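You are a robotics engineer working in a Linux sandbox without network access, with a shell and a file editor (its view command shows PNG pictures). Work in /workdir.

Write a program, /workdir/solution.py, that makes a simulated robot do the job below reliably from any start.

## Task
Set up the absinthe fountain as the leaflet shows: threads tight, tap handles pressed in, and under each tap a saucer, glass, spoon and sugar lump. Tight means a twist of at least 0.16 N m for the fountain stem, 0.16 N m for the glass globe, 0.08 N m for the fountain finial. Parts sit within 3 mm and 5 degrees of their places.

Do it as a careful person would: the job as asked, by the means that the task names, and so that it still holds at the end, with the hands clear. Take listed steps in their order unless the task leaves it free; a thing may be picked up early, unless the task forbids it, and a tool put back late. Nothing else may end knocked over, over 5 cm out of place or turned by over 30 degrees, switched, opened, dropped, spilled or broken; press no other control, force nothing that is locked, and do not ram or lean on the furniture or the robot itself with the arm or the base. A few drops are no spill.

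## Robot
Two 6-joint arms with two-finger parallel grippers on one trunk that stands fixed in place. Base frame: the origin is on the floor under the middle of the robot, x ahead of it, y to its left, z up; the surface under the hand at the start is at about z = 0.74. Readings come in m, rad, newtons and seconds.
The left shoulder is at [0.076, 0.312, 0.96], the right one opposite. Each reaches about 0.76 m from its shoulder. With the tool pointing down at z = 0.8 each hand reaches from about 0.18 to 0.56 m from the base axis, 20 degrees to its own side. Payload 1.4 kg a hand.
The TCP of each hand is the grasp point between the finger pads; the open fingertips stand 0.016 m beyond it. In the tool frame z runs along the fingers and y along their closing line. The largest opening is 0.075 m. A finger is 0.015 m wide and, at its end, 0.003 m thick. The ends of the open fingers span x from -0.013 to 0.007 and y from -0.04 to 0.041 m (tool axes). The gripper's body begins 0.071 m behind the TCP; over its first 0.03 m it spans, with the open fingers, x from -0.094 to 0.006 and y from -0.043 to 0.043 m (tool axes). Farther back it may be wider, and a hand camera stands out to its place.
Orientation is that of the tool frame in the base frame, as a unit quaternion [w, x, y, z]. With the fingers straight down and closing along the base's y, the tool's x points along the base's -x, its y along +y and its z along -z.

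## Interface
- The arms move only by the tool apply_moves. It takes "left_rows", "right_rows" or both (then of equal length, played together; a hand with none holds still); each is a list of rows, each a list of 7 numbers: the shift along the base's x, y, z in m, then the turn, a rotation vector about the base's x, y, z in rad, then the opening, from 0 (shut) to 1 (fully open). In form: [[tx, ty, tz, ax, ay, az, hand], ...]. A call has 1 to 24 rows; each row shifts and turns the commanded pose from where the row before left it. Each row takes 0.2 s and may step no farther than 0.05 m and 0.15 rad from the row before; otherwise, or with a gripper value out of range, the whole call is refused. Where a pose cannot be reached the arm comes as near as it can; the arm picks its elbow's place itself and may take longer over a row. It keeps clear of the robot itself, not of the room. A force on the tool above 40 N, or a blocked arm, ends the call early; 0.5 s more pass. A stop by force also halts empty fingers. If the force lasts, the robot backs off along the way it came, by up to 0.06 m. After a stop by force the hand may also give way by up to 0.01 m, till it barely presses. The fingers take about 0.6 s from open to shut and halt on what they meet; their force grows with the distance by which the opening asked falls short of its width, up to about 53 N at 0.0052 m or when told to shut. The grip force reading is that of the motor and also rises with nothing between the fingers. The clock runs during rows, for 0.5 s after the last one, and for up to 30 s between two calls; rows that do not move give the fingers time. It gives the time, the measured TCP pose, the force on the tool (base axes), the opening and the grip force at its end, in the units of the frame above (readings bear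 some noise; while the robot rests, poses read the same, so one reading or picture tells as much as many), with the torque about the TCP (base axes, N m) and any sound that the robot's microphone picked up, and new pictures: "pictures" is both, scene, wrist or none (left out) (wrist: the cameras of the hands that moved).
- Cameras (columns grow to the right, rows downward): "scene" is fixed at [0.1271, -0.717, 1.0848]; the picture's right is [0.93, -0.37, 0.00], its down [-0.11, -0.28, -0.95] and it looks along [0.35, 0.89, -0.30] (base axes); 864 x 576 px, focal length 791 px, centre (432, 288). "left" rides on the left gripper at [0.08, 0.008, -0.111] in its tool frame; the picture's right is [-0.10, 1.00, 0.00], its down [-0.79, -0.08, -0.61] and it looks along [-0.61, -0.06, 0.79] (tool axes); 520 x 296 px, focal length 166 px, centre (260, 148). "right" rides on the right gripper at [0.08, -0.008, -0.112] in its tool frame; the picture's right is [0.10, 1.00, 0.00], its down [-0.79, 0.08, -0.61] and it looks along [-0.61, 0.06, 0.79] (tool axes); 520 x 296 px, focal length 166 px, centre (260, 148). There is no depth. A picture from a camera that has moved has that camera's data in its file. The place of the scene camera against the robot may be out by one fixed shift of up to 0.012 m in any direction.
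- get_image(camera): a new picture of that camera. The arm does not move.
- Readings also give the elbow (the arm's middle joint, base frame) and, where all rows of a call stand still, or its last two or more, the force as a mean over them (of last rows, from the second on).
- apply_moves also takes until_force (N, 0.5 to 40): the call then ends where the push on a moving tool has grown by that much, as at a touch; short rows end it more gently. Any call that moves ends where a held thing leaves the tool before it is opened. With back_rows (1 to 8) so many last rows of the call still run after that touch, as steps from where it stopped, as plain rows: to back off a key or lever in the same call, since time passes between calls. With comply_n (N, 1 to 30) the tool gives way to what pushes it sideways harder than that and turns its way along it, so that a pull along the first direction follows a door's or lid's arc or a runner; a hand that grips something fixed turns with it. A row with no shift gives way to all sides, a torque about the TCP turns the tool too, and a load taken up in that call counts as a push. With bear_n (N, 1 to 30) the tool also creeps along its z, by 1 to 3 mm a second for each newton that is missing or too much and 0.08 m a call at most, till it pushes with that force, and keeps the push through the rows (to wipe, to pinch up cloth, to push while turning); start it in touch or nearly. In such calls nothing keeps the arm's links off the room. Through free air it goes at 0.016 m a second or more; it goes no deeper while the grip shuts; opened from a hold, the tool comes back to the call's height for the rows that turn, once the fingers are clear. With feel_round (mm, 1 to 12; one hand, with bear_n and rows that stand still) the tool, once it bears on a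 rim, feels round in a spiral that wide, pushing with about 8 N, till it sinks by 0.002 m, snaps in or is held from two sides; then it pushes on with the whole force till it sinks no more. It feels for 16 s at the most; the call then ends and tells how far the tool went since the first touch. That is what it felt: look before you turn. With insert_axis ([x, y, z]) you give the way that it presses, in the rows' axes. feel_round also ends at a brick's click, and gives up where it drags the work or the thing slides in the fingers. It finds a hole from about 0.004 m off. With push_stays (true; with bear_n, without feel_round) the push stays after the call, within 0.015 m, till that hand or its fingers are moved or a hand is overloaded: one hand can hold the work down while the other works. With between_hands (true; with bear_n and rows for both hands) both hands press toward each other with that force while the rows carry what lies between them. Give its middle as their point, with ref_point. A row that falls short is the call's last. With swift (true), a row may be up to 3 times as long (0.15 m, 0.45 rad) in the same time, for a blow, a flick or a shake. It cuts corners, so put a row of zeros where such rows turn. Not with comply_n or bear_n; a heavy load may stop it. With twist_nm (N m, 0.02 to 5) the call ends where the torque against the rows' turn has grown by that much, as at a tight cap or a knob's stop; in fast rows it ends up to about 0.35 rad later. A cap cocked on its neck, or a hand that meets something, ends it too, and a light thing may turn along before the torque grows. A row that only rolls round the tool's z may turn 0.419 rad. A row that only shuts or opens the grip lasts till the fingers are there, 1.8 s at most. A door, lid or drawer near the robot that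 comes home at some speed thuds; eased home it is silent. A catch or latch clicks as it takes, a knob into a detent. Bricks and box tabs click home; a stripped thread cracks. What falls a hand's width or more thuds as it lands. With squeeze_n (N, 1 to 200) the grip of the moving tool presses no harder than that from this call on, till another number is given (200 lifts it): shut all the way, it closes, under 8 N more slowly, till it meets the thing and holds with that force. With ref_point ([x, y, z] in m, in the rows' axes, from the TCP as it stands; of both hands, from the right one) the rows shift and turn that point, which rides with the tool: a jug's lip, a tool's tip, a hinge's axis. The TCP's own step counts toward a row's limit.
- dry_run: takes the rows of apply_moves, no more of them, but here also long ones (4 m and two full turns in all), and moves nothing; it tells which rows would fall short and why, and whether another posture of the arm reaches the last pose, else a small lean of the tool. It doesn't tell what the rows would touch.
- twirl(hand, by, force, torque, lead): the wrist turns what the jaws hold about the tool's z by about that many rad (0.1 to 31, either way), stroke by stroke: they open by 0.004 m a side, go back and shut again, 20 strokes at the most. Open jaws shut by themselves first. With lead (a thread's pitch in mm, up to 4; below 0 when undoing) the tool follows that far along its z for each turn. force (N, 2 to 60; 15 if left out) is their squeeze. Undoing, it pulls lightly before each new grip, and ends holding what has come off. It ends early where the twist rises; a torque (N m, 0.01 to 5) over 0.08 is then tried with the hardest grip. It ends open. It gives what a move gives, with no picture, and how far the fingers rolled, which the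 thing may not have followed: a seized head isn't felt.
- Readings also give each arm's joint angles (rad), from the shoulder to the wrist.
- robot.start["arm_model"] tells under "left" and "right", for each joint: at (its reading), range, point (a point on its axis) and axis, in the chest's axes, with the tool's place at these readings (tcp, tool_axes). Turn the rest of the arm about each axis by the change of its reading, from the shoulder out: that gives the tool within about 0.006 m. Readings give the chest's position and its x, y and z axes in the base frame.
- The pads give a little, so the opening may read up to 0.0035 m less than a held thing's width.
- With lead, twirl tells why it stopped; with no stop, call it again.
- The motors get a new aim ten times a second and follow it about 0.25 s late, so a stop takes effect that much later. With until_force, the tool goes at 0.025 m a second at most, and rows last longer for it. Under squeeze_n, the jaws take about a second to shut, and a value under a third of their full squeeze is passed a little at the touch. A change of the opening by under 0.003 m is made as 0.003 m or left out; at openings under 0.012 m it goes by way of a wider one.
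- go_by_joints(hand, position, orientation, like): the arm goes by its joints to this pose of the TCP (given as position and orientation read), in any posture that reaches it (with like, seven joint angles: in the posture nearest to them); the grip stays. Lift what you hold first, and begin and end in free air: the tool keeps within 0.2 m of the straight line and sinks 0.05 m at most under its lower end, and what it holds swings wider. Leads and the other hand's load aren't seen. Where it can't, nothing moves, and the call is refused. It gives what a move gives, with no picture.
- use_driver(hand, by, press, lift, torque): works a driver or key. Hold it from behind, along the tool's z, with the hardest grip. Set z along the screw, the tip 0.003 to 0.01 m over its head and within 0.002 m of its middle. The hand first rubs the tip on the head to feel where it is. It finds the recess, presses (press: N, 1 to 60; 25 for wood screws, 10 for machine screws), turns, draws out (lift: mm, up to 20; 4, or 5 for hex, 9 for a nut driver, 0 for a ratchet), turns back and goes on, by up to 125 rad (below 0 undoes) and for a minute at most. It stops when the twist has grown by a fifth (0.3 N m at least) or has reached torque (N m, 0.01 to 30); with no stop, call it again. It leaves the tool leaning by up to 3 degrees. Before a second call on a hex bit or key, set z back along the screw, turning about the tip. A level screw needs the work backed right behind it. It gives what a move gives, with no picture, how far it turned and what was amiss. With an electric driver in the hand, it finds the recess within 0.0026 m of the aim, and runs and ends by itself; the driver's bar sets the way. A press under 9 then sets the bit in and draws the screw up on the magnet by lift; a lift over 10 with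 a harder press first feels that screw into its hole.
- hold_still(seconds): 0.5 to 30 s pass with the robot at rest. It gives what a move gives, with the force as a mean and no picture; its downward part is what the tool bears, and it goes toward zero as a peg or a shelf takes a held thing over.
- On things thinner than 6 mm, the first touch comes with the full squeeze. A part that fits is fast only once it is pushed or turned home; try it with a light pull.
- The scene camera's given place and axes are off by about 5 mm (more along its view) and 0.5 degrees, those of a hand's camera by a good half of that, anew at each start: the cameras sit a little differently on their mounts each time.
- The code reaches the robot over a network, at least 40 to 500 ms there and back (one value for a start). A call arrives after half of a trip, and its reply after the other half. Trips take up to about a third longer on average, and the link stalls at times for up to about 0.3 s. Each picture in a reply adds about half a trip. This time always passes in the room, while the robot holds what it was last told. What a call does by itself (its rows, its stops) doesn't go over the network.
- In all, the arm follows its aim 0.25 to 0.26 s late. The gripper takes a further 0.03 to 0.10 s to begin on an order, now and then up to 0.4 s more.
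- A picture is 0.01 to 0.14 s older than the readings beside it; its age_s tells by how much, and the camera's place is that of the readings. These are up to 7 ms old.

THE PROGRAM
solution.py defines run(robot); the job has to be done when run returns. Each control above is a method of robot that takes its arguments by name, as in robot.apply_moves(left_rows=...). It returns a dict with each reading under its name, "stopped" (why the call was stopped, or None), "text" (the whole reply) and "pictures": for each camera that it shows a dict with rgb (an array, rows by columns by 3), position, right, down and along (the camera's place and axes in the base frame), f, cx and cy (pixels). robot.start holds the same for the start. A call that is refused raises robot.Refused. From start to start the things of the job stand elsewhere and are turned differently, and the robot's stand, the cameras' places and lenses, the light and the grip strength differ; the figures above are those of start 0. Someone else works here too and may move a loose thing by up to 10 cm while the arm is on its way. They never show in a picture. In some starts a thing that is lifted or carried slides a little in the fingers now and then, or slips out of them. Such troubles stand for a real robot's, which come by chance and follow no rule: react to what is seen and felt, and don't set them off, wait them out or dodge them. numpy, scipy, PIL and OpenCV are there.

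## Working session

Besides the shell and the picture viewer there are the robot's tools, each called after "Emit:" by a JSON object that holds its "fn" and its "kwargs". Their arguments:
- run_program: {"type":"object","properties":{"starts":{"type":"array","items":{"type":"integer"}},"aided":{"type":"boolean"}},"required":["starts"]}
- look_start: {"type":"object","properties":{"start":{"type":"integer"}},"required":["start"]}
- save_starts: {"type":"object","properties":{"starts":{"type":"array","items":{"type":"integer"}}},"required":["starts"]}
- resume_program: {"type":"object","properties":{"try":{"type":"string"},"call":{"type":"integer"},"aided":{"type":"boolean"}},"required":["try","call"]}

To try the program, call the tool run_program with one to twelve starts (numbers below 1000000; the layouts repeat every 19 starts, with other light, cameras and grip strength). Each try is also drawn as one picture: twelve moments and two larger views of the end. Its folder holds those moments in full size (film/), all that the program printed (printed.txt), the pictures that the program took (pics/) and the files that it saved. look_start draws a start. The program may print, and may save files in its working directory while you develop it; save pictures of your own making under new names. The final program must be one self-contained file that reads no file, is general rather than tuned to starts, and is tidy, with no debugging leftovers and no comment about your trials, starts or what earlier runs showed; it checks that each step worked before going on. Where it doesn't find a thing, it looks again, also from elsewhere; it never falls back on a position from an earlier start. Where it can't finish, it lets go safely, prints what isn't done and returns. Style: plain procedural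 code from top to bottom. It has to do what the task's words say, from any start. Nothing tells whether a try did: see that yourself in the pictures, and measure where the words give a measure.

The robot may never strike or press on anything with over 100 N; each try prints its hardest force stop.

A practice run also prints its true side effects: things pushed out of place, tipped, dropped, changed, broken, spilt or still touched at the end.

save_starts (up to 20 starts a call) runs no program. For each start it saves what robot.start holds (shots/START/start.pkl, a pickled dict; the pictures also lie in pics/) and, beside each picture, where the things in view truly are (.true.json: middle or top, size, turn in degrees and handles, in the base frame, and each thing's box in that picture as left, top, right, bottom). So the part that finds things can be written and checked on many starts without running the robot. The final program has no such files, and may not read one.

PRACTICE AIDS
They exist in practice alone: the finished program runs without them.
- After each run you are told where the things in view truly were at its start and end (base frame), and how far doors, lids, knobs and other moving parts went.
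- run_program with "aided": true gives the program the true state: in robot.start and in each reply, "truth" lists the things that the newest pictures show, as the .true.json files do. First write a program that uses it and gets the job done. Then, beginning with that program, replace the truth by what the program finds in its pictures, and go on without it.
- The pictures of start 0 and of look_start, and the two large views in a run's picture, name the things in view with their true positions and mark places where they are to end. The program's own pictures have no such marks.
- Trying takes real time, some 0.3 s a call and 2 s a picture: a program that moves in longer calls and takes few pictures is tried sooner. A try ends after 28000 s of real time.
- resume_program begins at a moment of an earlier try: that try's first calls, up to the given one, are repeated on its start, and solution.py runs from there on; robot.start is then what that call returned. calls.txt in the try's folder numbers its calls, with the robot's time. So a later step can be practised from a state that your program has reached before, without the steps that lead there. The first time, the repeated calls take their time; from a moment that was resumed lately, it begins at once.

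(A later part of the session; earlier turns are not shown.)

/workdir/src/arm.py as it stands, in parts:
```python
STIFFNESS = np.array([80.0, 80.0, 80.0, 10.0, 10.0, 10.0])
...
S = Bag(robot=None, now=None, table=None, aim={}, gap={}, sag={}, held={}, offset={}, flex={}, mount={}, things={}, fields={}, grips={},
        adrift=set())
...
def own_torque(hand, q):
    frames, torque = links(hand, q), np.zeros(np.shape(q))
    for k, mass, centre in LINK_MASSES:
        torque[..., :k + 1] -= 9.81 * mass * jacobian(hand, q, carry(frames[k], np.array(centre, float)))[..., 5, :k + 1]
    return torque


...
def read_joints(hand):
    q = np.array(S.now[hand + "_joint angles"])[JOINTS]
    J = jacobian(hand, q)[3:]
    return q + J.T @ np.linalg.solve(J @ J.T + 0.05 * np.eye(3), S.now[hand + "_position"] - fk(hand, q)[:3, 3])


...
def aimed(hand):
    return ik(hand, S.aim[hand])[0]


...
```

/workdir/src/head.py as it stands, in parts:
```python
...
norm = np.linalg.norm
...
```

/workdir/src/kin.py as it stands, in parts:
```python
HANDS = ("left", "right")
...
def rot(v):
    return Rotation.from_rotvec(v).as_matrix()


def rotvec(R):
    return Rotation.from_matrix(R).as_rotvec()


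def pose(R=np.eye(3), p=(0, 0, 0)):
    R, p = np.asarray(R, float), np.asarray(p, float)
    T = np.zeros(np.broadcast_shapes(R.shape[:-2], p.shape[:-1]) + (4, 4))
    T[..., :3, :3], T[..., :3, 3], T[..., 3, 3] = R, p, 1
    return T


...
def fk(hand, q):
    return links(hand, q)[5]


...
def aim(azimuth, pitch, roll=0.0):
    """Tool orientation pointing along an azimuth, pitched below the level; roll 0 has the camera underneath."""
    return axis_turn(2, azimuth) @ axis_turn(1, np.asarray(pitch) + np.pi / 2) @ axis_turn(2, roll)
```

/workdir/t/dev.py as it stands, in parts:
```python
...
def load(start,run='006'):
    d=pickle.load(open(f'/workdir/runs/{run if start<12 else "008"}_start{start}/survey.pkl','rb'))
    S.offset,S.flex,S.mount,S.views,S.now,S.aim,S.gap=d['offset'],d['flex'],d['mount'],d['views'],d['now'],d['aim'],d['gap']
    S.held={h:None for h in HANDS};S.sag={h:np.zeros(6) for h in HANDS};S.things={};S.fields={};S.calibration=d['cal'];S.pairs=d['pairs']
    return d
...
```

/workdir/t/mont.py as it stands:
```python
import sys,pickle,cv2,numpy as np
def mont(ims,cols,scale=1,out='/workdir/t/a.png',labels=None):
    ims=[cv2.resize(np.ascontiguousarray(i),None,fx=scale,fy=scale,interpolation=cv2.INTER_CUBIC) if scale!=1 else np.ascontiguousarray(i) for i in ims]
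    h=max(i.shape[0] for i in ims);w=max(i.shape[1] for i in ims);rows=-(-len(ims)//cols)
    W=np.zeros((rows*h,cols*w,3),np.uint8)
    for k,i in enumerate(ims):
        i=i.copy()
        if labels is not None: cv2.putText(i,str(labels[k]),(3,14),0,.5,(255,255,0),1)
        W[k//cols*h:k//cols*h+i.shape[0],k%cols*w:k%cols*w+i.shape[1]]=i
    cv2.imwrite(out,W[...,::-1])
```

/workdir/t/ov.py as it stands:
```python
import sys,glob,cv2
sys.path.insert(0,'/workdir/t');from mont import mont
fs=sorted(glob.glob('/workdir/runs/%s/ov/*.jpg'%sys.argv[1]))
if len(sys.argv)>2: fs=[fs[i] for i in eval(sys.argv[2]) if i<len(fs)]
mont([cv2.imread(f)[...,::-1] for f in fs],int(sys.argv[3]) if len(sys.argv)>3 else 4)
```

```bash
cd /workdir; cut -c1-150 runs/025_start3/log.txt | grep -v "^ *File\|^    " | head -120
```

```text
   12   [1] place stem d[-0.7 -0.7 0.7] r[0.1 -0.1 -0. ] sup [26 32] [ 99 116]
   17   [2] place stem d[-0.4 0.1 0.3] r[0. -0.1 0. ] sup [23 38 45] [ 98 115 139]
   27   shut, expected 28.8 F[ 1.   0.5 -0.1] M[-0.01, -0.06, 0.01] gap 29.3 grip 57
   31   [3] hold stem d[1.3 0.6 -3. ] r[-0.1 0.5 0.2] sup [47] [123]
   52   [4] hold stem d[0.9 6.6 0.9] r[-0.6 0.  1.7] sup [40 16] [122 184]
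   52   [5] hold again stem d[-0.3 4.9 0.7] r[-0.6 -1.2 1.2] sup [41 48] [126 188]
   56 TROUBLE the stem moved in the fingers
   78   [6] hold stem d[0.2 -0.3 -2.3] r[-0.  0.8 -0. ] sup [50 61] [134 229]
   78   [7] align stem d[-0.1 0.  0.2] r[-0. 0. 0.] sup [50 59] [133 230]
   78   [9] align plinth d[-1.  0.1 -0.6] r[-0.1 0.1 0.2] sup [ 0 57] [  0 227]
   89   [11] align stem d[-0. -0.  0.3] r[-0. -0.1 0. ] sup [49 60] [132 226]
   89   [13] align plinth d[-0. -0.2 -0.4] r[-0.  0.1 -0.1] sup [ 0 53] [  0 224]
   94   in? [1.7 0.  6.7] mouth 8.0 F[ 0.5  0.3 -2.2] M[0.03, 0.18, -0.01] gap 29.3 grip 56
   95   feel 0 [-5.5  0.3  1.8] mouth 8.0 F[ 2.5 -0.1 -4.9] M[0.12, 0.08, 0.01] gap 29.3 grip 56
   97   down [3.3 1.1 1.5] F[ 6.7  0.  -4.7] M[0.31, 0.25, 0.03] gap 29.3 grip 56
  115   turned [8.7 1.8 1.5] F[ 4.5 -1.7  3.7] M[-0.24, 0.31, 0.02] gap 29.3 grip 56
  118   pulled [8.5 3.8 0.5] F[ 4.9 -0.2 -9.6] M[0.03, 0.12, 0.0] gap 29.3 grip 56
  125 checkpoint stem_started call 61 cpu 10
  125 ===== tighten stem left c4.0 [  0.    0.  204.6] 18 pitch 81
  133   [15] place stem d[3.9 -0.2 -0.2] r[0. 0. -0.] sup [47] [205]
  139   [16] place stem d[0.6 0.6 0.1] r[-0. -0. 0.] sup [46 46] [211 191]
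  155   stroke 0 0.03 [-1.3 -2.3 -0.1] F[-0.6 -0.5  1. ] M[0.03, 0.06, 0.04] gap 29.5 grip 34
  187   stroke 1 0.05 [ 1.5 -5.2  2. ] F[ 1.6 -0.4  2.8] M[-0.02, 0.32, 0.05] gap 29.3 grip 34
  218   stroke 2 0.02 [ 1.6 -6.9  2.6] F[ 1.3 -0.1  2.8] M[-0.12, 0.25, 0.0] gap 29.3 grip 33
  248   stroke 3 0.03 [ 1.2 -5.  -0.2] F[ 0.2 -0.1  2.6] M[-0.11, 0.23, 0.04] gap 29.3 grip 28
  280   stroke 4 0.05 [-1.3 -1.5 -0.3] F[ 0.7 -0.7  2.7] M[0.01, 0.0, 0.08] gap 29.8 grip 28
  311   stroke 5 0.02 [-0.4 -2.3 -0.1] F[0.2 0.  1.6] M[-0.07, -0.12, 0.03] gap 29.3 grip 34
  342   stroke 6 0.04 [-0.4 -2.3  1.1] F[-0.1 -0.7  2.2] M[0.02, 0.08, 0.03] gap 29.5 grip 34
  372   stroke 7 0.04 [-0.6 -3.5 -0.3] F[ 0.9 -0.5  2.2] M[-0.04, 0.16, 0.04] gap 29.3 grip 33
  404   stroke 8 0.21 [0.2 1.2 2.1] F[ 1.2 -0.   1.9] M[-0.07, 0.14, 0.24] gap 29.3 grip 33
  435   stroke 9 0.26 [-2.2  5.  -2.7] F[ 0.1 -0.3  1.6] M[0.06, -0.17, 0.27] gap 29.3 grip 32
  467   stroke 10 0.22 [-0.2 -2.9  0.4] F[ 0.3 -0.1  0.7] M[-0.03, 0.04, 0.22] gap 29.3 grip 32
  499   stroke 11 0.24 [-3.1  6.7 -2.5] F[-1.   0.4  0.8] M[0.03, -0.09, 0.21] gap 29.3 grip 33
  530   stroke 12 0.28 [-1.5  0.3 -1. ] F[-0.5 -0.7  0.5] M[0.09, -0.08, 0.26] gap 29.3 grip 33
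  548   [17] inspect stem d[-0.4 -0.1 -0.5] r[0. -0. 0.] sup [49] [219]
  548   [18] inspect plinth d[0.1 -1.  1.1] r[0.1 -0. -0.1] sup [58] [176]
  548   off [ 0.6  1.5 -1.7] 0.1 deg
  548 checkpoint stem call 220 cpu 11
  548 ===== bar left c0.8 at [ 0.   0.  10.1] w35/57 p63/63 to [442.  277.4 967.3] final
  556   [19] place bar d[1.2 -0.2 -0.1] r[-0. -0. -0.] sup [50] [184]
  559   [20] place bar d[-0.1 -0.9 -0.6] r[-0.1 -0.2 -0. ] sup [48 52] [186 188]
  565   [21] place bar d[0.1 -0.1 -0.2] r[-0.1 -0.2 -0. ] sup [48 52 50] [185 180 198]
  570   shut, expected 35.2 F[-0.2 -0.1 -0.3] M[0.0, 0.01, 0.01] gap 35.5 grip 34
  572   [22] hold bar d[-0.  0.3 0.1] r[-0.2 -0.3 0.1] sup [51] [200]
  587   [23] hold bar d[0.6 -0.6 -0.8] r[-0.2 -0.  0.4] sup [57 41] [193 109]
  587   [24] align bar d[-0.1 0.1 0.1] r[-0.2 -0.1 0. ] sup [56 41] [201 100]
  587   [26] align stem d[0.1 -1.8 1. ] r[0.1 0.1 0. ] sup [45 52] [189 173]
  591   settle blocked [ 0.1 -0.3  3.4] [-0.9  1.6 11.3] F[ 0.5 -0.1 -1.2] M[-0.01, -0.02, -0.03] gap 35.5 grip 34
  593   [28] align bar d[-0.3 0.4 0.2] r[-0.2 0. -0.2] sup [57 44] [200 113]
  593   [30] align stem d[0.4 1.4 0.1] r[0.1 0.1 0. ] sup [44 58] [195 176]
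  602   in? [-0.3  0.2 25.7] mouth 30.0 F[ 1.1  0.6 -0.6] M[0.0, -0.04, 0.01] gap 35.5 grip 34
  606   down [0.1 0.1 0.3] F[ 1.7  0.2 -0.9] M[0.01, 0.05, -0.01] gap 35.5 grip 34
  614   [32] inspect bar d[-0.1 -0.6 -0.3] r[-0.5 -0.5 -0.1] sup [51 43] [174 160]
  614   [34] inspect stem d[-0.3 -0.4 -0.3] r[0.1 0.1 0. ] sup [42 56] [130 162]
  614   off [-0.   0.2 -0.1] 0.9 deg
  614 checkpoint bar call 264 cpu 15
  614 ===== washer left c0.8 at [0.  0.  1.5] w32/54 p53/53 to [443.3 276.5 986.8] final
  629   [36] place washer d[-0.8 -0.1 -0.1] r[0. -0. 0.] sup [55] [74]
  632   [37] place washer d[-0.1 -0. -0.4] r[0.1 -0.2 0. ] sup [57 41] [73 81]
  634   settle blocked [0.9 1.  5.2] [ 1.1  2.3 12.3] F[ 0.1  0.5 -0.6] M[0.0, -0.02, 0.04] gap 53.5 grip 0
  641   [38] place washer d[0.5 0.1 -0.4] r[0.2 -0.3 0. ] sup [54 46 36] [74 86 80]
  646   shut, expected 31.6 F[-0.2  0.1  0.1] M[0.0, 0.0, 0.02] gap 31.2 grip 9
  650   [39] hold washer d[-0.8 0.2 0.3] r[0.9 -0.3 -0.7] sup [45] [80]
  669   [40] hold washer d[-0.2 0.  0.6] r[0.6 2.3 -0.5] sup [44  0] [81  0]
  669   [41] align washer d[-0.1 -0.1 0.1] r[0.3 0.2 -0.2] sup [45 28] [79  9]
  669   [43] align bar d[-0.6 -1.2 -0.3] r[-0.1 0. -0.2] sup [46 42] [203 152]
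  677   [45] align washer d[0.2 0.1 -0.5] r[0.3 -0.1 -0.3] sup [43 27] [80  8]
  677   [47] align bar d[0.2 1. -0.1] r[-0.1 0.  0.3] sup [45 48] [199 150]
  684   in? [1.9 1.  8.1] mouth 8.6 F[-0.3  0.6  2.6] M[0.07, -0.02, 0.03] gap 31.2 grip 9
  685   feel 0 [0.3 1.  6.7] mouth 8.6 F[ 0.2 -0.7  2. ] M[0.01, 0.0, 0.01] gap 31.2 grip 9
  689   feel 1 [ 0.3 -0.   6.7] mouth 8.6 F[-0.8 -0.1  2.4] M[-0.04, -0.01, -0.03] gap 31.2 grip 9
  692   feel 2 [0.6 0.4 6.3] mouth 8.6 F[-1.7 -0.6  2.2] M[-0.03, 0.0, -0.01] gap 31.2 grip 8
  696   feel 3 [0.6 0.4 6.3] mouth 8.6 F[-1.7  0.4  2.5] M[-0.03, 0.04, -0.03] gap 31.2 grip 9
  700   feel 4 [1.  0.9 5.9] mouth 8.6 F[-3.4 -1.3  2.9] M[-0.04, 0.06, 0.03] gap 31.2 grip 9
  703   feel 0 [ 0.9 -0.5  6.4] mouth 6.5 F[-1.4 -0.8  1.7] M[0.02, 0.0, 0.02] gap 31.2 grip 9
  706   feel 1 [ 0.9 -1.   6.6] mouth 6.5 F[-1.4 -0.1  3.3] M[-0.08, -0.03, 0.0] gap 31.2 grip 9
  710   feel 2 [ 0.9 -0.4  6.6] mouth 6.5 F[-1.9 -0.8  2.7] M[-0.06, 0.02, 0.0] gap 31.2 grip 8
  713   feel 3 [ 0.9 -0.   6.3] mouth 6.5 F[-1.9 -0.9  2.8] M[-0.01, 0.02, 0.01] gap 31.0 grip 9
  717   feel 4 [ 0.9 -0.   6.2] mouth 6.5 F[-1.7  0.1  3.4] M[-0.02, 0.03, 0.04] gap 31.2 grip 9
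  720   feel 5 [0.7 0.  5.9] mouth 6.5 F[-2.7 -0.5  3.8] M[-0.06, 0.03, -0.04] gap 31.2 grip 9
  722 TROUBLE the washer stuck on its way in
  740   [49] hold washer d[-0.5 0.  0.8] r[0. -0.1 -0. ] sup [42 12] [81 11]
  740   [50] align washer d[-0.6 -0.  0.8] r[0. -0.2 -0. ] sup [43 10] [80 12]
  740   [52] align bar d[-0.1 -1.1 0.1] r[-0.1 0. -0.2] sup [45 43] [200 148]
  743   settle blocked [1.  0.3 2.2] [ 0.2  0.7 13.1] F[ 0.1 -0.2 -0.4] M[-0.03, -0.03, -0.04] gap 31.2 grip 8
  745   [54] align washer d[-0.2 -0.1 0.3] r[0.1 0.3 -0. ] sup [46 13] [80 12]
  745   [56] align bar d[0.3 0.3 -0. ] r[-0.  0. -0.1] sup [45 44] [190 144]
  751   in? [ 2.6 -0.3  5.9] mouth 8.6 F[ 0.5 -0.5  0.2] M[-0.02, 0.04, -0.03] gap 31.2 grip 9
  754   feel 0 [ 2.8 -0.5  6.2] mouth 5.8 F[-0.2 -0.2  0.7] M[-0.02, -0.05, 0.0] gap 31.0 grip 8
  758   feel 1 [3.  0.1 5.9] mouth 5.8 F[-0.4 -0.1  1.8] M[-0.02, -0.03, 0.06] gap 31.0 grip 8
  761   feel 2 [ 2.7 -0.2  5.8] mouth 5.8 F[-1.5 -0.1  2.1] M[-0.01, -0.01, 0.0] gap 31.0 grip 8
  765   feel 3 [2.5 0.2 5.7] mouth 5.8 F[-1.  -0.1  2.2] M[-0.01, 0.02, -0.03] gap 31.0 grip 8
  768   feel 4 [2.1 0.3 5.7] mouth 5.8 F[-0.8 -0.3  3.5] M[-0.03, 0.01, 0.0] gap 31.0 grip 9
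  772   feel 5 [ 2.5 -0.   5.6] mouth 5.8 F[-3.6  0.9  1.4] M[-0.03, 0.04, 0.01] gap 31.2 grip 9
  774 TROUBLE the washer stuck on its way in
  791   [58] hold washer d[0.9 0. -1.3] r[0.3 0.2 -0.2] sup [47 23] [80 14]
  791   [59] align washer d[0.9 0.1 -1.2] r[0.1 0.3 -0.1] sup [47 32] [82 11]
  791   [61] align bar d[0.7 0.5 -0.3] r[-0.  0.  0.3] sup [46 36] [208 145]
  796   [63] align washer d[0.5 0. -0.7] r[0.1 0.4 -0.1] sup [43 27] [82 10]
  796   [65] align bar d[-0.2 -0.3 -0. ] r[-0. -0.  0.1] sup [45 32] [206 146]
  806   in? [1.  0.2 9.3] mouth 8.6 F[-1.8 -0.3  3.1] M[0.02, 0.03, -0.01] gap 31.0 grip 8
  808   feel 0 [1.2 0.3 9.5] mouth 8.6 F[0.  0.4 3.5] M[0.01, -0.01, 0.0] gap 31.0 grip 9
  811   feel 1 [1.2 0.1 9.3] mouth 8.6 F[-3.8 -0.2  1.1] M[-0.06, -0.04, -0.03] gap 31.0 grip 8
  815   feel 2 [1.2 0.6 9.4] mouth 8.6 F[-2.7  0.1  3.3] M[0.0, -0.02, -0.01] gap 31.0 grip 9
  818   feel 3 [1.  1.3 9.2] mouth 8.6 F[-2.4 -0.2  3.1] M[-0.02, -0.04, 0.03] gap 31.0 grip 9
  822   feel 4 [1.  1.2 9.1] mouth 8.6 F[-2.4  0.5  2.8] M[0.01, -0.05, 0.02] gap 31.0 grip 8
  825   feel 5 [-0.6  0.6  7. ] mouth 8.6 F[-2.2 -0.5  1.8] M[-0.03, 0.0, 0.03] gap 31.0 grip 8
  827 TROUBLE the washer did not go in
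  827 TROUBLE there is no spot to put the washer down
  827 TROUBLE there is no spot to put the washer down
  827 TROUBLE there is no spot to put the washer down
  827 TROUBLE there is no spot to put the washer down
  827 TROUBLE there is no spot to put the washer down
  827 TROUBLE there is no spot to put the washer down
  827 Traceback (most recent call last):
<run_path>.Trouble: there is no spot to put the washer down

  827 end cpu 28
```

```bash
cd /workdir; python3 t/ov.py 025_start3 "[4,5,38,39,41,42,43,44,49,50,51,53]" 4; grep -v "feel\|  \[\|stroke" runs/025_start0/log.txt | cut -c1-150 | head -40; grep stroke runs/025_start0/log.txt | cut -c1-120
```

```text
    3 ===== stem left c4.3 at [ 0.   0.  93.4] w31/45 p43/37 to [ 401.  -249.7  758.3] stop
   25   shut, expected 31.0 F[-0.  -0.1  0.4] M[-0.02, 0.03, 0.02] gap 30.8 grip 54
   29 ===== aside stem [546.8 444.6 757.8]
   35   settle blocked [-6.1 -1.7 -7.8] [-6.2 -1.6 -9.1] F[-1.2 -0.1 -2.2] M[0.0, 0.05, -0.03] gap 30.8 grip 53
   43 ===== stem left c1.1 at [ 0.   0.  93.5] w31/53 p51/51 to [414.  446.9 759.1] stop
   60   shut, expected 31.0 F[ 2.7  0.5 -0.3] M[0.05, -0.02, 0.02] gap 30.8 grip 53
   83 TROUBLE the stem is not where it was
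  111 ===== stem left c1.1 at [ 0.   0.  87.2] w31/53 p66/21 to [487.7 245.7 760. ] final
  129   shut, expected 30.9 F[-0.8 -0.8 -0.1] M[-0.02, -0.03, 0.05] gap 30.8 grip 53
  167   in? [ 2.7 -0.3  8.7] mouth 8.0 F[-0.4 -0.4 -3.8] M[0.0, 0.03, 0.02] gap 30.8 grip 53
  170   down [ 1.9 -0.4  0.6] F[ 1.4  0.6 -2.9] M[-0.08, 0.15, -0.06] gap 30.8 grip 53
  190   turned [3.6 1.6 2.8] F[2.1 0.2 4.5] M[-0.16, 0.19, 0.02] gap 30.8 grip 52
  193   pulled [3.1 3.5 0.6] F[  3.2  -0.8 -11.1] M[-0.17, 0.29, 0.0] gap 30.8 grip 53
  199 checkpoint stem_started call 125 cpu 15
  199 ===== tighten stem left c4.4 [  0.    0.  204.3] 15 pitch 47
  569   off [-0.4  0.1  0.6] 0.4 deg
  569 checkpoint stem call 281 cpu 17
  569 ===== bar left c0.8 at [ 0.   0.  11.5] w35/57 p35/35 to [489.5 245.  963.7] final
  588   shut, expected 35.2 F[-0.6  0.1  1. ] M[0.05, 0.04, -0.01] gap 35.6 grip 36
  605 TROUBLE the plinth is not where it was
  670   in? [ 0.5 -0.6 27.5] mouth 30.0 F[ 0.9 -0.1 -0.9] M[0.0, 0.06, 0.04] gap 35.3 grip 36
  673   down [ 0.9 -0.9  4.3] F[ 1.4  0.1 -1.2] M[-0.01, 0.11, -0.03] gap 35.6 grip 36
  680   off [-0.2 -0.3  0.3] 0.6 deg
  680 checkpoint bar call 349 cpu 25
  680 ===== washer left c0.9 at [0.  0.  1.5] w32/54 p67/67 to [488.6 245.3 984.1] final
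  705   shut, expected 31.6 F[0.3 0.1 0. ] M[0.02, 0.01, 0.0] gap 31.1 grip 6
  743   in? [ 0.9 -0.1  6. ] mouth 8.6 F[ 5.  -0.2  1.9] M[-0.01, 0.02, 0.03] gap 30.8 grip 4
  765 TROUBLE the washer stuck on its way in
  791   in? [ 0.9 -0.5  9.2] mouth 11.6 F[1.9 1.1 0.8] M[0.01, 0.03, 0.04] gap 30.8 grip 4
  818 TROUBLE the washer stuck on its way in
  854   in? [-0.4  0.6  6.4] mouth 8.6 F[-0.4 -0.4  1.4] M[-0.02, 0.0, -0.02] gap 30.8 grip 5
  895 TROUBLE the washer stuck on its way in
  923   in? [-0.9 -0.7  8.5] mouth 8.6 F[-1.   0.3  2.3] M[-0.03, 0.02, -0.01] gap 30.8 grip 4
  944 TROUBLE the washer did not go in
  978   in? [ 0.5 -0.6  9.3] mouth 11.6 F[-4.9  0.3 -2.2] M[-0.02, -0.03, 0.07] gap 30.8 grip 4
 1005 TROUBLE the washer stuck on its way in
 1033   in? [-0.  -0.   6.7] mouth 8.6 F[ 1.2 -0.9  1.3] M[0.02, 0.01, 0.02] gap 30.8 grip 4
 1056 TROUBLE the washer stuck on its way in
 1087   in? [ 0.6 -0.5 11.1] mouth 11.6 F[1.  0.5 0.9] M[0.01, 0.03, -0.02] gap 30.8 grip 4
 1114 TROUBLE the washer stuck on its way in
  231   stroke 0 0.00 [ 0.3  0.3 -1.7] F[-0.5 -0.4  1.5] M[0.01, 0.02, 0.01] gap 29.7 grip 32
  258   stroke 1 0.01 [ 0.6 -0.8  1.4] F[-1.4 -0.4  2.5] M[0.05, -0.04, 0.01] gap 29.4 grip 33
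  284   stroke 2 -0.02 [ 0.6  0.8 -0.4] F[-2.  -1.1  1.4] M[0.08, -0.2, -0.02] gap 29.4 grip 33
  311   stroke 3 -0.01 [0.8 0.3 0.7] F[-0.9 -0.4  2.2] M[0.11, 0.0, -0.02] gap 29.7 grip 31
  338   stroke 4 0.05 [-0.1  1.9 -2.4] F[-1.5 -1.   0.8] M[0.08, -0.2, 0.05] gap 29.4 grip 31
  366   stroke 5 0.02 [-0.8  1.4  0.2] F[-1.6 -0.7  0.4] M[-0.01, -0.2, 0.05] gap 29.4 grip 32
  393   stroke 6 0.02 [-0.8 -1.6  0.4] F[-1.7 -0.8  1.7] M[0.14, -0.24, -0.02] gap 29.4 grip 32
  418   stroke 7 0.01 [-0.8  0.7 -0.2] F[-2.1 -0.8  1.3] M[0.1, -0.27, 0.0] gap 29.7 grip 32
  445   stroke 8 0.03 [-2.4 -0.7 -0.3] F[-1.3 -0.6  2.1] M[0.04, -0.28, 0.01] gap 29.7 grip 32
  471   stroke 9 0.27 [-4.1 -2.9  0.1] F[-1.3 -1.9  2. ] M[0.14, -0.24, 0.28] gap 29.4 grip 33
  497   stroke 10 0.14 [-3.3 -8.  -0.5] F[-0.3 -2.2  1.7] M[0.1, -0.08, 0.13] gap 29.1 grip 30
  526   stroke 11 0.30 [-1.3 -2.   1.7] F[-2.1 -1.8  0.5] M[0.09, -0.3, 0.26] gap 29.1 grip 30
  553   stroke 12 0.23 [-2.4 -4.3 -0. ] F[-1.3 -1.9  1.2] M[0.08, -0.15, 0.19] gap 29.1 grip 29
```

View /workdir/t/a.png

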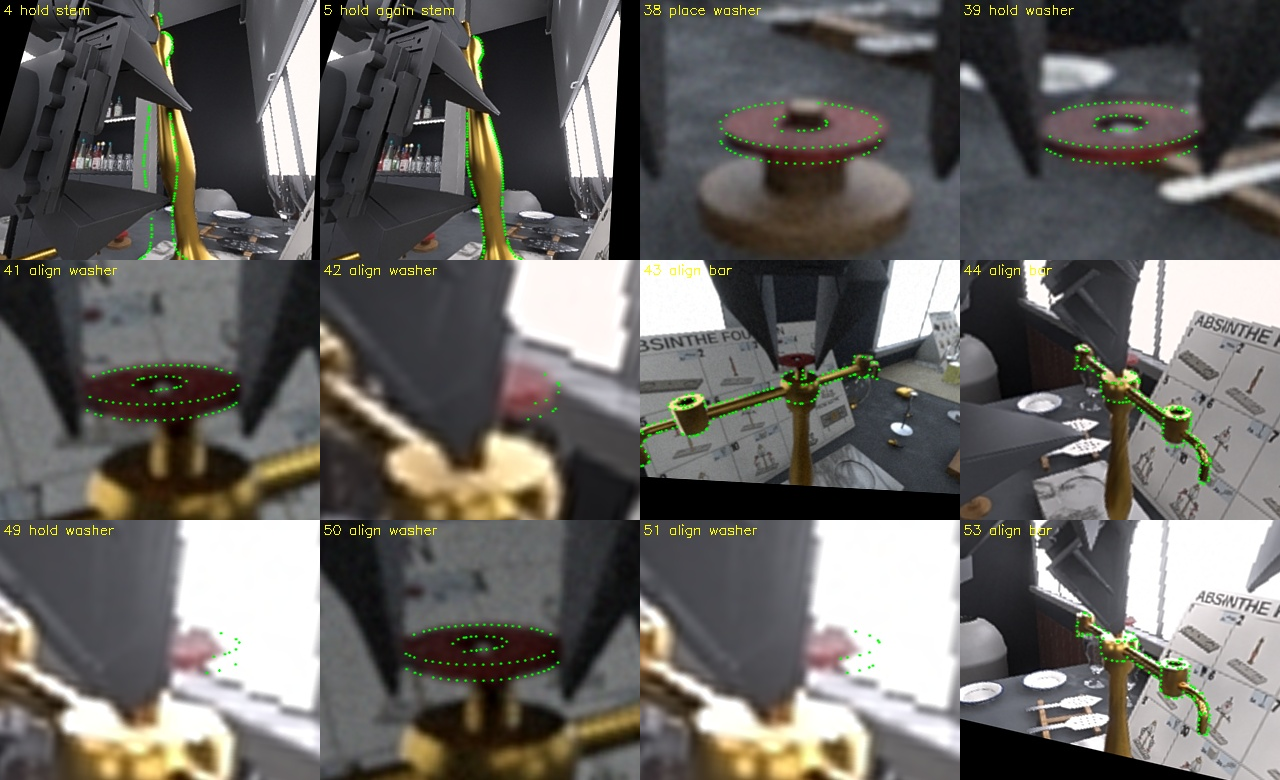

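```bash
cd /workdir; awk '$1>=25 && $1<=112 || $1>=588 && $1<=660' runs/025_start0/log.txt | cut -c1-150
```

```text
   25   shut, expected 31.0 F[-0.  -0.1  0.4] M[-0.02, 0.03, 0.02] gap 30.8 grip 54
   29   [3] hold stem d[0.4 0. -0.3] r[-0.1 -2.4 -0.1] sup [54] [123]
   29 ===== aside stem [546.8 444.6 757.8]
   32   [4] hold stem d[0.4 -0.1 -0.3] r[-0.2 -1.8 -0.3] sup [56] [124]
   35   settle blocked [-6.1 -1.7 -7.8] [-6.2 -1.6 -9.1] F[-1.2 -0.1 -2.2] M[0.0, 0.05, -0.03] gap 30.8 grip 53
   43   [5] place stem d[0.7 -0.1 0.3] r[0.5 -0.4 -0.1] sup [40] [146]
   43 ===== stem left c1.1 at [ 0.   0.  93.5] w31/53 p51/51 to [414.  446.9 759.1] stop
   47   [6] place stem d[1.9 1.4 0.3] r[0.1 -0.  0.1] sup [66] [126]
   50   [7] place stem d[1.2 3.4 -0.1] r[-0.4 0.3 -0.3] sup [56 39] [128 180]
   57   [8] place stem d[-0.3 -0.1 0. ] r[0. -0.  0.1] sup [49 40 58] [128 182 144]
   60   shut, expected 31.0 F[ 2.7  0.5 -0.3] M[0.05, -0.02, 0.02] gap 30.8 grip 53
   63   [9] hold stem d[0.4 0. 0.2] r[-0.2 -0.3 -0.2] sup [60] [144]
   74   [10] hold stem d[-0.1 -0. -0.2] r[-0.  0.2 -0. ] sup [59] [145]
   83   [11] place stem d[0. 0.2 0.1] r[0.2 0.1 2.7] sup [14] [179]
   83 TROUBLE the stem is not where it was
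  111   [12] found 0.75 stem d[0.3 2.9 -0.8] r[0.6 0.2 0.4] sup [42 45 68 56] [161 210 222 123]
  111 ===== stem left c1.1 at [ 0.   0.  87.2] w31/53 p66/21 to [487.7 245.7 760. ] final
  588   shut, expected 35.2 F[-0.6  0.1  1. ] M[0.05, 0.04, -0.01] gap 35.6 grip 36
  591   [33] hold bar d[0.6 -0.2 -1.2] r[-1.3 0. -1.4] sup [50] [210]
  605   [34] hold bar d[0.6 -0.1 0.3] r[0.3 0.9 -0.7] sup [54 36] [207 182]
  605   [35] align bar d[-0.1 -0. -0. ] r[0.5 0.3 -0.4] sup [54 32] [205 189]
  605   [37] align stem d[-0.2 -0.7 1.2] r[0. -0. 0.] sup [57 15] [149  60]
  605 TROUBLE the plinth is not where it was
  641   [39] found 0.67 plinth d[-2.5 -3.5 -1.5] r[0.1 -0.2 2. ] sup [45 55 57 49] [166 222 261 173]
  656   [40] hold bar d[-0.3 -0.1 0.4] r[0.5 -1.8 -0.3] sup [52 44] [204 121]
  656   [41] align bar d[-0.5 0.4 0. ] r[0.2 -0.2 -0.2] sup [55 30] [204 112]
  656   [43] align stem d[-0.3 1.4 1.7] r[-0.1 0. -0. ] sup [51 55] [132 124]
```

```bash
cd /workdir; cat > t/s4.py <<'EOF'
exec(open('/workdir/t/dev.py').read())
np.set_printoptions(precision=2)
for run in sys.argv[1:]:
  C=pickle.load(open(f'/workdir/runs/{run}/calls.pkl','rb'))
  for h in HANDS:
    R=[];Q=[];D=[];prev=None
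    for i,(n,name,k,o,aim_) in enumerate(C[:-1]):
        if name!='apply_moves' or h+'_rows' not in k: continue
        S.now=o;S.aim=C[i+1][4];q=read_joints(h)
        if o[h+'_grip_force']<1 and prev is not None and np.abs(q-prev).max()>.1: R.append(aimed(h)-q);Q.append(q);D.append(np.sign(q-prev))
        prev=q
    R,Q,D=map(np.array,(R,Q,D));G=own_torque(h,Q)
    print(run,h,len(R),'mean mrad',R.mean(0)*1000,'sd',R.std(0)*1000)
    for j in range(6):
        A=np.c_[np.ones(len(R)),D[:,j],G[:,j]/STIFFNESS[j]];x=np.linalg.lstsq(A,R[:,j])[0];print('   j',j,'const %.1f dir %.1f grav %.3f  resid %.1f'%(x[0]*1000,x[1]*1000,x[2],(R[:,j]-A@x).std()*1000))
EOF
python3 t/s4.py 025_start0 025_start3
```

```text
025_start0 left 53 mean mrad [ 5.76  0.24 -7.12  8.03  2.6   5.96] sd [7.08 7.54 8.75 9.12 5.5  7.84]
   j 0 const 4.5 dir 3.4 grav 0.000  resid 6.3
   j 1 const -9.3 dir 3.8 grav 0.087  resid 5.3
   j 2 const 15.6 dir 5.1 grav -0.341  resid 6.8
   j 3 const 8.4 dir 5.4 grav 0.002  resid 7.4
   j 4 const 1.7 dir 4.2 grav 0.145  resid 4.0
   j 5 const 4.3 dir 4.0 grav 0.190  resid 6.9
025_start0 right 50 mean mrad [ 0.01  0.6   0.12 -1.97 -2.56 -2.24] sd [ 6.97  5.79  6.26  6.73 11.22  3.93]
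   j 0 const 0.0 dir 2.8 grav 0.000  resid 6.4
   j 1 const 1.7 dir 4.2 grav -0.012  resid 4.2
   j 2 const 26.9 dir 1.2 grav -0.369  resid 5.7
   j 3 const -2.9 dir 2.2 grav 0.012  resid 6.4
   j 4 const -2.8 dir 1.5 grav 0.030  resid 11.1
   j 5 const -2.5 dir 2.7 grav 0.089  resid 3.0
025_start3 left 39 mean mrad [ -3.5   -4.49 -18.37  21.94   2.3   -5.27] sd [ 3.07 12.75 13.19 17.14  3.57  6.57]
   j 0 const -2.5 dir 1.4 grav 0.000  resid 2.9
   j 1 const -46.8 dir -2.9 grav 0.420  resid 7.4
   j 2 const -10.3 dir -1.4 grav -0.121  resid 13.1
   j 3 const 20.6 dir -1.6 grav 0.054  resid 16.9
   j 4 const 0.6 dir 2.7 grav -0.042  resid 2.7
   j 5 const -8.7 dir 4.9 grav -0.356  resid 5.5
025_start3 right 22 mean mrad [ 0.78  3.36 -6.52  6.16 -1.63 -0.2 ] sd [ 5.63  8.23  9.02 12.71  5.05  3.99]
   j 0 const 0.5 dir 3.1 grav 0.000  resid 4.7
   j 1 const -7.1 dir 4.6 grav 0.094  resid 4.8
   j 2 const 45.2 dir 1.4 grav -0.698  resid 7.9
   j 3 const -9.2 dir 2.3 grav 0.163  resid 11.7
   j 4 const -1.4 dir 2.0 grav -0.038  resid 4.6
   j 5 const -0.5 dir 2.8 grav 0.046  resid 2.9
```

```bash
cd /workdir; cat > t/s4.py <<'EOF'
exec(open('/workdir/t/dev.py').read())
np.set_printoptions(precision=1)
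for run in sys.argv[1:]:
  C=pickle.load(open(f'/workdir/runs/{run}/calls.pkl','rb'))
  for h in HANDS:
    R=[];prev=None
    for i,(n,name,k,o,aim_) in enumerate(C[:-1]):
        if name!='apply_moves' or h+'_rows' not in k: continue
        S.now=o;S.aim=C[i+1][4];q=read_joints(h);T=fk(h,q)
        if (o[h+'_grip_force']<12) and prev is not None and np.abs(q-prev).max()>.1: R.append(np.r_[n,(S.aim[h][:3,3]-T[:3,3])*1000,rotvec(S.aim[h][:3,:3]@T[:3,:3].T)*1000,T[:3,3]*1000])
        prev=q
    print(run,h)
    for g in np.array_split(np.array(R),8): print('  ',g.mean(0),g.std(0)[1:4])
EOF
python3 t/s4.py 025_start0 025_start3; python3 t/ov.py 025_start0 "[10,11,37,38]" 4
```

```text
025_start0 left
   [ 38.    0.6   0.4   1.8   1.1  -2.2  -0.2 488.3 488.9 852.5] [1.1 0.5 3. ]
   [ 80.9  -0.7   0.4   0.4  -1.8  -0.2   0.  399.9 494.8 868.2] [0.9 0.6 1.3]
   [144.9   0.3  -0.6   1.8  -0.6   0.8   2.1 456.1 236.6 960.2] [1.  1.6 1.3]
   [189.9  -0.9  -2.8   1.4   0.9   0.1   0.5 477.9 239.3 962.4] [0.3 0.6 1.4]
   [233.1  -0.5  -3.9   1.5   1.3   1.7   1.  477.6 238.9 958.9] [0.6 0.7 1.5]
   [273.   -0.3  -4.8   1.8   1.    0.1  -0.1 443.9 241.3 934.8] [0.5 0.6 1. ]
   [347.1  -0.1  -3.8   2.8   0.1  -0.1  -2.9 367.2 369.7 866.8] [1.1 0.7 1.8]
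   [ 511.     1.1   -4.1    2.6    2.8    6.8   -2.6  474.4  245.4 1015.5] [0.7 0.9 1.1]
025_start0 right
   [ 189.6   -3.3    4.8    1.1    9.4    2.1   16.8  481.8 -158.7  962.6] [ 7.6 11.1  2.5]
   [310.6   1.4  -0.3   1.2   3.8  -4.6   1.4 391.5  21.6 911.3] [3.2 1.7 4.7]
   [ 347.2   -0.7    0.2   -1.4   -0.2    0.2   -0.8  345.2 -243.7 1034.6] [0.9 1.3 1.2]
   [ 420.8    0.6    0.9   -0.7   -0.    -2.8    2.6  456.9 -133.2 1032.5] [0.5 1.2 0.7]
   [ 476.5   -0.6    0.     0.1    0.2    1.     0.1  430.4 -282.9 1036.1] [0.5 1.8 0.4]
   [ 517.5    0.3    1.    -0.8   -1.1   -2.4    2.5  431.5 -160.1 1048.1] [1.  0.6 0.9]
   [ 564.5   -0.3   -0.5    0.    -1.4   -0.2    0.3  398.6 -248.9 1048.5] [1.  1.4 1.6]
   [ 606.2    0.8    0.1   -0.7   -1.    -1.7    1.1  447.  -142.1 1024.8] [1.2 1.5 1.9]
025_start3 left
   [ 56.3   0.8   0.4  -0.6  -0.8   0.6   0.1 464.6 318.3 988.9] [0.6 1.1 2.4]
   [ 96.3   0.3   1.6   1.3   3.6  -3.    3.9 442.1 274.3 971.9] [0.4 0.8 0.8]
   [126.6   0.6   1.9   4.4   4.1  -2.2   2.  441.7 272.9 968.7] [0.6 0.8 0.6]
   [154.8  -0.3   2.3   6.    4.6  -1.9   0.3 442.3 274.7 968.2] [0.4 0.8 1.4]
   [183.   -0.5   2.1   8.1   4.9  -1.3  -1.5 441.7 273.6 968.1] [0.4 0.5 0.8]
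   [211.6  -0.6   2.2   9.    4.1  -0.4  -2.4 441.3 267.3 973.1] [0.5 0.9 0.6]
   [240.   -1.8   1.7   8.5   2.5  -0.9  -7.3 328.8 297.  882. ] [0.7 0.7 0.9]
   [280.2  -0.2   1.3   9.5   6.5   2.1  -9.9 336.6 403.9 877.6] [1.2 1.6 1.5]
025_start3 right
   [ 27.3  -4.1   2.   -7.3 -18.5  13.1  14.3 579.5  -0.  979.2] [ 7.7  4.3 13.4]
   [  33.7    0.9    0.4    0.4   -0.3   -1.     2.7  400.  -139.7  941.6] [0.6 1.2 1.2]
   [ 115.7   -0.1    0.4    0.3    1.6    0.7   -4.5  428.6 -269.5 1006.2] [1.1 2.3 2.2]
   [ 256.7   -1.2    0.6    0.3   -1.2    2.8    0.3  372.  -154.3 1042.1] [1.8 1.6 2. ]
   [ 298.7    0.5   -0.3   -0.4   -3.1    0.3   -0.1  457.8  -79.3 1039.3] [0.7 1.4 1.8]
   [ 321.7   -0.1    1.7    1.1    0.    -1.4    0.8  388.3 -171.6 1050.9] [1.5 0.6 1.1]
   [ 344.5   -1.5    0.6    1.8    0.3   -2.4    0.5  384.4 -333.7 1039.5] [1.  0.1 0.6]
   [ 347.5    0.5    2.3    0.    -0.4   -1.     6.5  442.9   -1.  1055.5] [1.  0.2 0.9]
```

View /workdir/t/a.png

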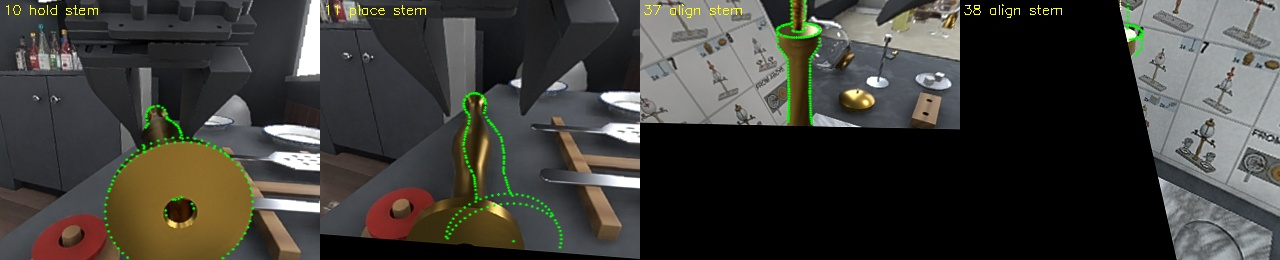

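```bash
cd /workdir; sed -n 95,104p runs/025_start3/calls.txt | cut -c1-300; cat > t/s5.py <<'EOF'
exec(open('/workdir/t/dev.py').read())
np.set_printoptions(precision=2)
run=sys.argv[1];h='left'
C=pickle.load(open(f'/workdir/runs/{run}/calls.pkl','rb'))
for dp,dr in ((9,9),(4,4),(4,3),(3,3),(5,5)):
    T=None;R=[];prev=None
    for i,(n,name,k,o,aim_) in enumerate(C[:-1]):
        if name!='apply_moves' or h+'_rows' not in k: continue
        if T is None: T=aim_[h].copy()
        for r in k[h+'_rows']: T=pose(rot(np.round(r[3:6],dr))@T[:3,:3],T[:3,3]+np.round(r[:3],dp))
        S.now=o;q=read_joints(h);M=fk(h,q)
        if (o[h+'_grip_force']<12) and prev is not None and np.abs(q-prev).max()>.1: R.append(np.r_[(T[:3,3]-M[:3,3])*1000,rotvec(T[:3,:3]@M[:3,:3].T)*1000])
        prev=q
    print(dp,dr,np.sqrt((np.array(R)**2).mean(0)),np.array(R)[-5:].mean(0))
for i,(n,name,k,o,aim_) in enumerate(C[:-1]):
    if 118<=n<=134 and h+'_rows' in k:
        S.now=o;S.aim=C[i+1][4];q=read_joints(h);r=np.array(k[h+'_rows']);print(n,'%.1f'%(o['clock']-C[i-1][3].get('clock',0)),len(r),'%.3f %.3f'%(norm(r[:,:3],axis=1).max(),norm(r[:,3:6],axis=1).max()),np.degrees(aimed(h)).round(0),(S.aim[h][:3,3]-fk(h,q)[:3,3])*1000)
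EOF
python3 t/s5.py 025_start3
```

```text
95 214.4 s apply_moves
96 215.4 s apply_moves
97 216.3 s apply_moves
98 217.5 s apply_moves
99 218.9 s apply_moves
100 220.5 s apply_moves
101 225.8 s apply_moves
102 231.2 s apply_moves
103 232.4 s apply_moves
104 234.8 s apply_moves
9 9 [1.01 2.01 6.73 4.73 3.57 5.33] [-0.22  1.32  9.51  6.46  2.06 -9.91]
4 4 [0.78 1.26 1.35 4.77 3.52 4.2 ] [ 0.82 -0.18  0.15  5.69  1.52 -5.28]
4 3 [  0.78   1.26   1.35  38.38  39.91 172.34] [   0.82   -0.18    0.15   97.92   44.78 -233.14]
3 3 [  7.    12.02   8.85  38.38  39.91 172.34] [ -11.68   -7.22   15.07   97.92   44.78 -233.14]
5 5 [1.08 1.99 6.77 4.67 3.54 5.26] [-0.37  1.28  9.57  6.3   2.01 -9.78]
118 5.3 23 0.001 0.070 [  5.  26.  74.  80.  80. -87.] [-0.42  1.82 -2.25]
119 1.0 1 0.000 0.000 [  5.  26.  74.  80.  80. -87.] [-0.34  1.94 -2.17]
120 1.0 1 0.000 0.000 [  5.  26.  74.  80.  80. -87.] [-0.34  1.94 -2.17]
121 0.9 1 0.000 0.000 [  5.  26.  74.  80.  80. -87.] [-0.34  1.94 -2.17]
122 1.4 3 0.004 0.013 [  5.  26.  73.  80.  81. -87.] [1.86 2.21 3.72]
123 1.5 3 0.000 0.000 [  5.  26.  73.  80.  81. -87.] [1.86 2.05 3.72]
124 5.4 23 0.003 0.069 [ 3. 26. 74. 71. 90. -4.] [1.02 2.08 4.16]
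125 5.4 23 0.001 0.069 [ 2. 26. 74. 79. 99. 79.] [0.29 0.49 5.2 ]
126 1.1 2 0.003 0.009 [ 2. 25. 74. 79. 99. 79.] [0.25 0.39 6.41]
127 2.4 3 0.000 0.000 [ 2. 25. 74. 79. 99. 79.] [0.07 0.23 4.78]
128 5.4 23 0.007 0.070 [ 4. 26. 74. 71. 90. -3.] [-2.19  1.37  0.29]
129 5.3 23 0.001 0.070 [  5.  26.  74.  80.  80. -87.] [-1.08  2.35  0.39]
130 1.0 1 0.000 0.000 [  5.  26.  74.  80.  80. -87.] [-1.13  2.28  0.4 ]
131 1.0 1 0.000 0.000 [  5.  26.  74.  80.  80. -87.] [-1.01  2.27  0.47]
132 0.9 1 0.000 0.000 [  5.  26.  74.  80.  80. -87.] [-1.01  2.27  0.47]
133 1.4 3 0.004 0.013 [  5.  25.  74.  80.  81. -87.] [1.05 2.51 6.24]
134 1.5 3 0.000 0.000 [  5.  25.  74.  80.  81. -87.] [0.67 2.29 6.19]
```

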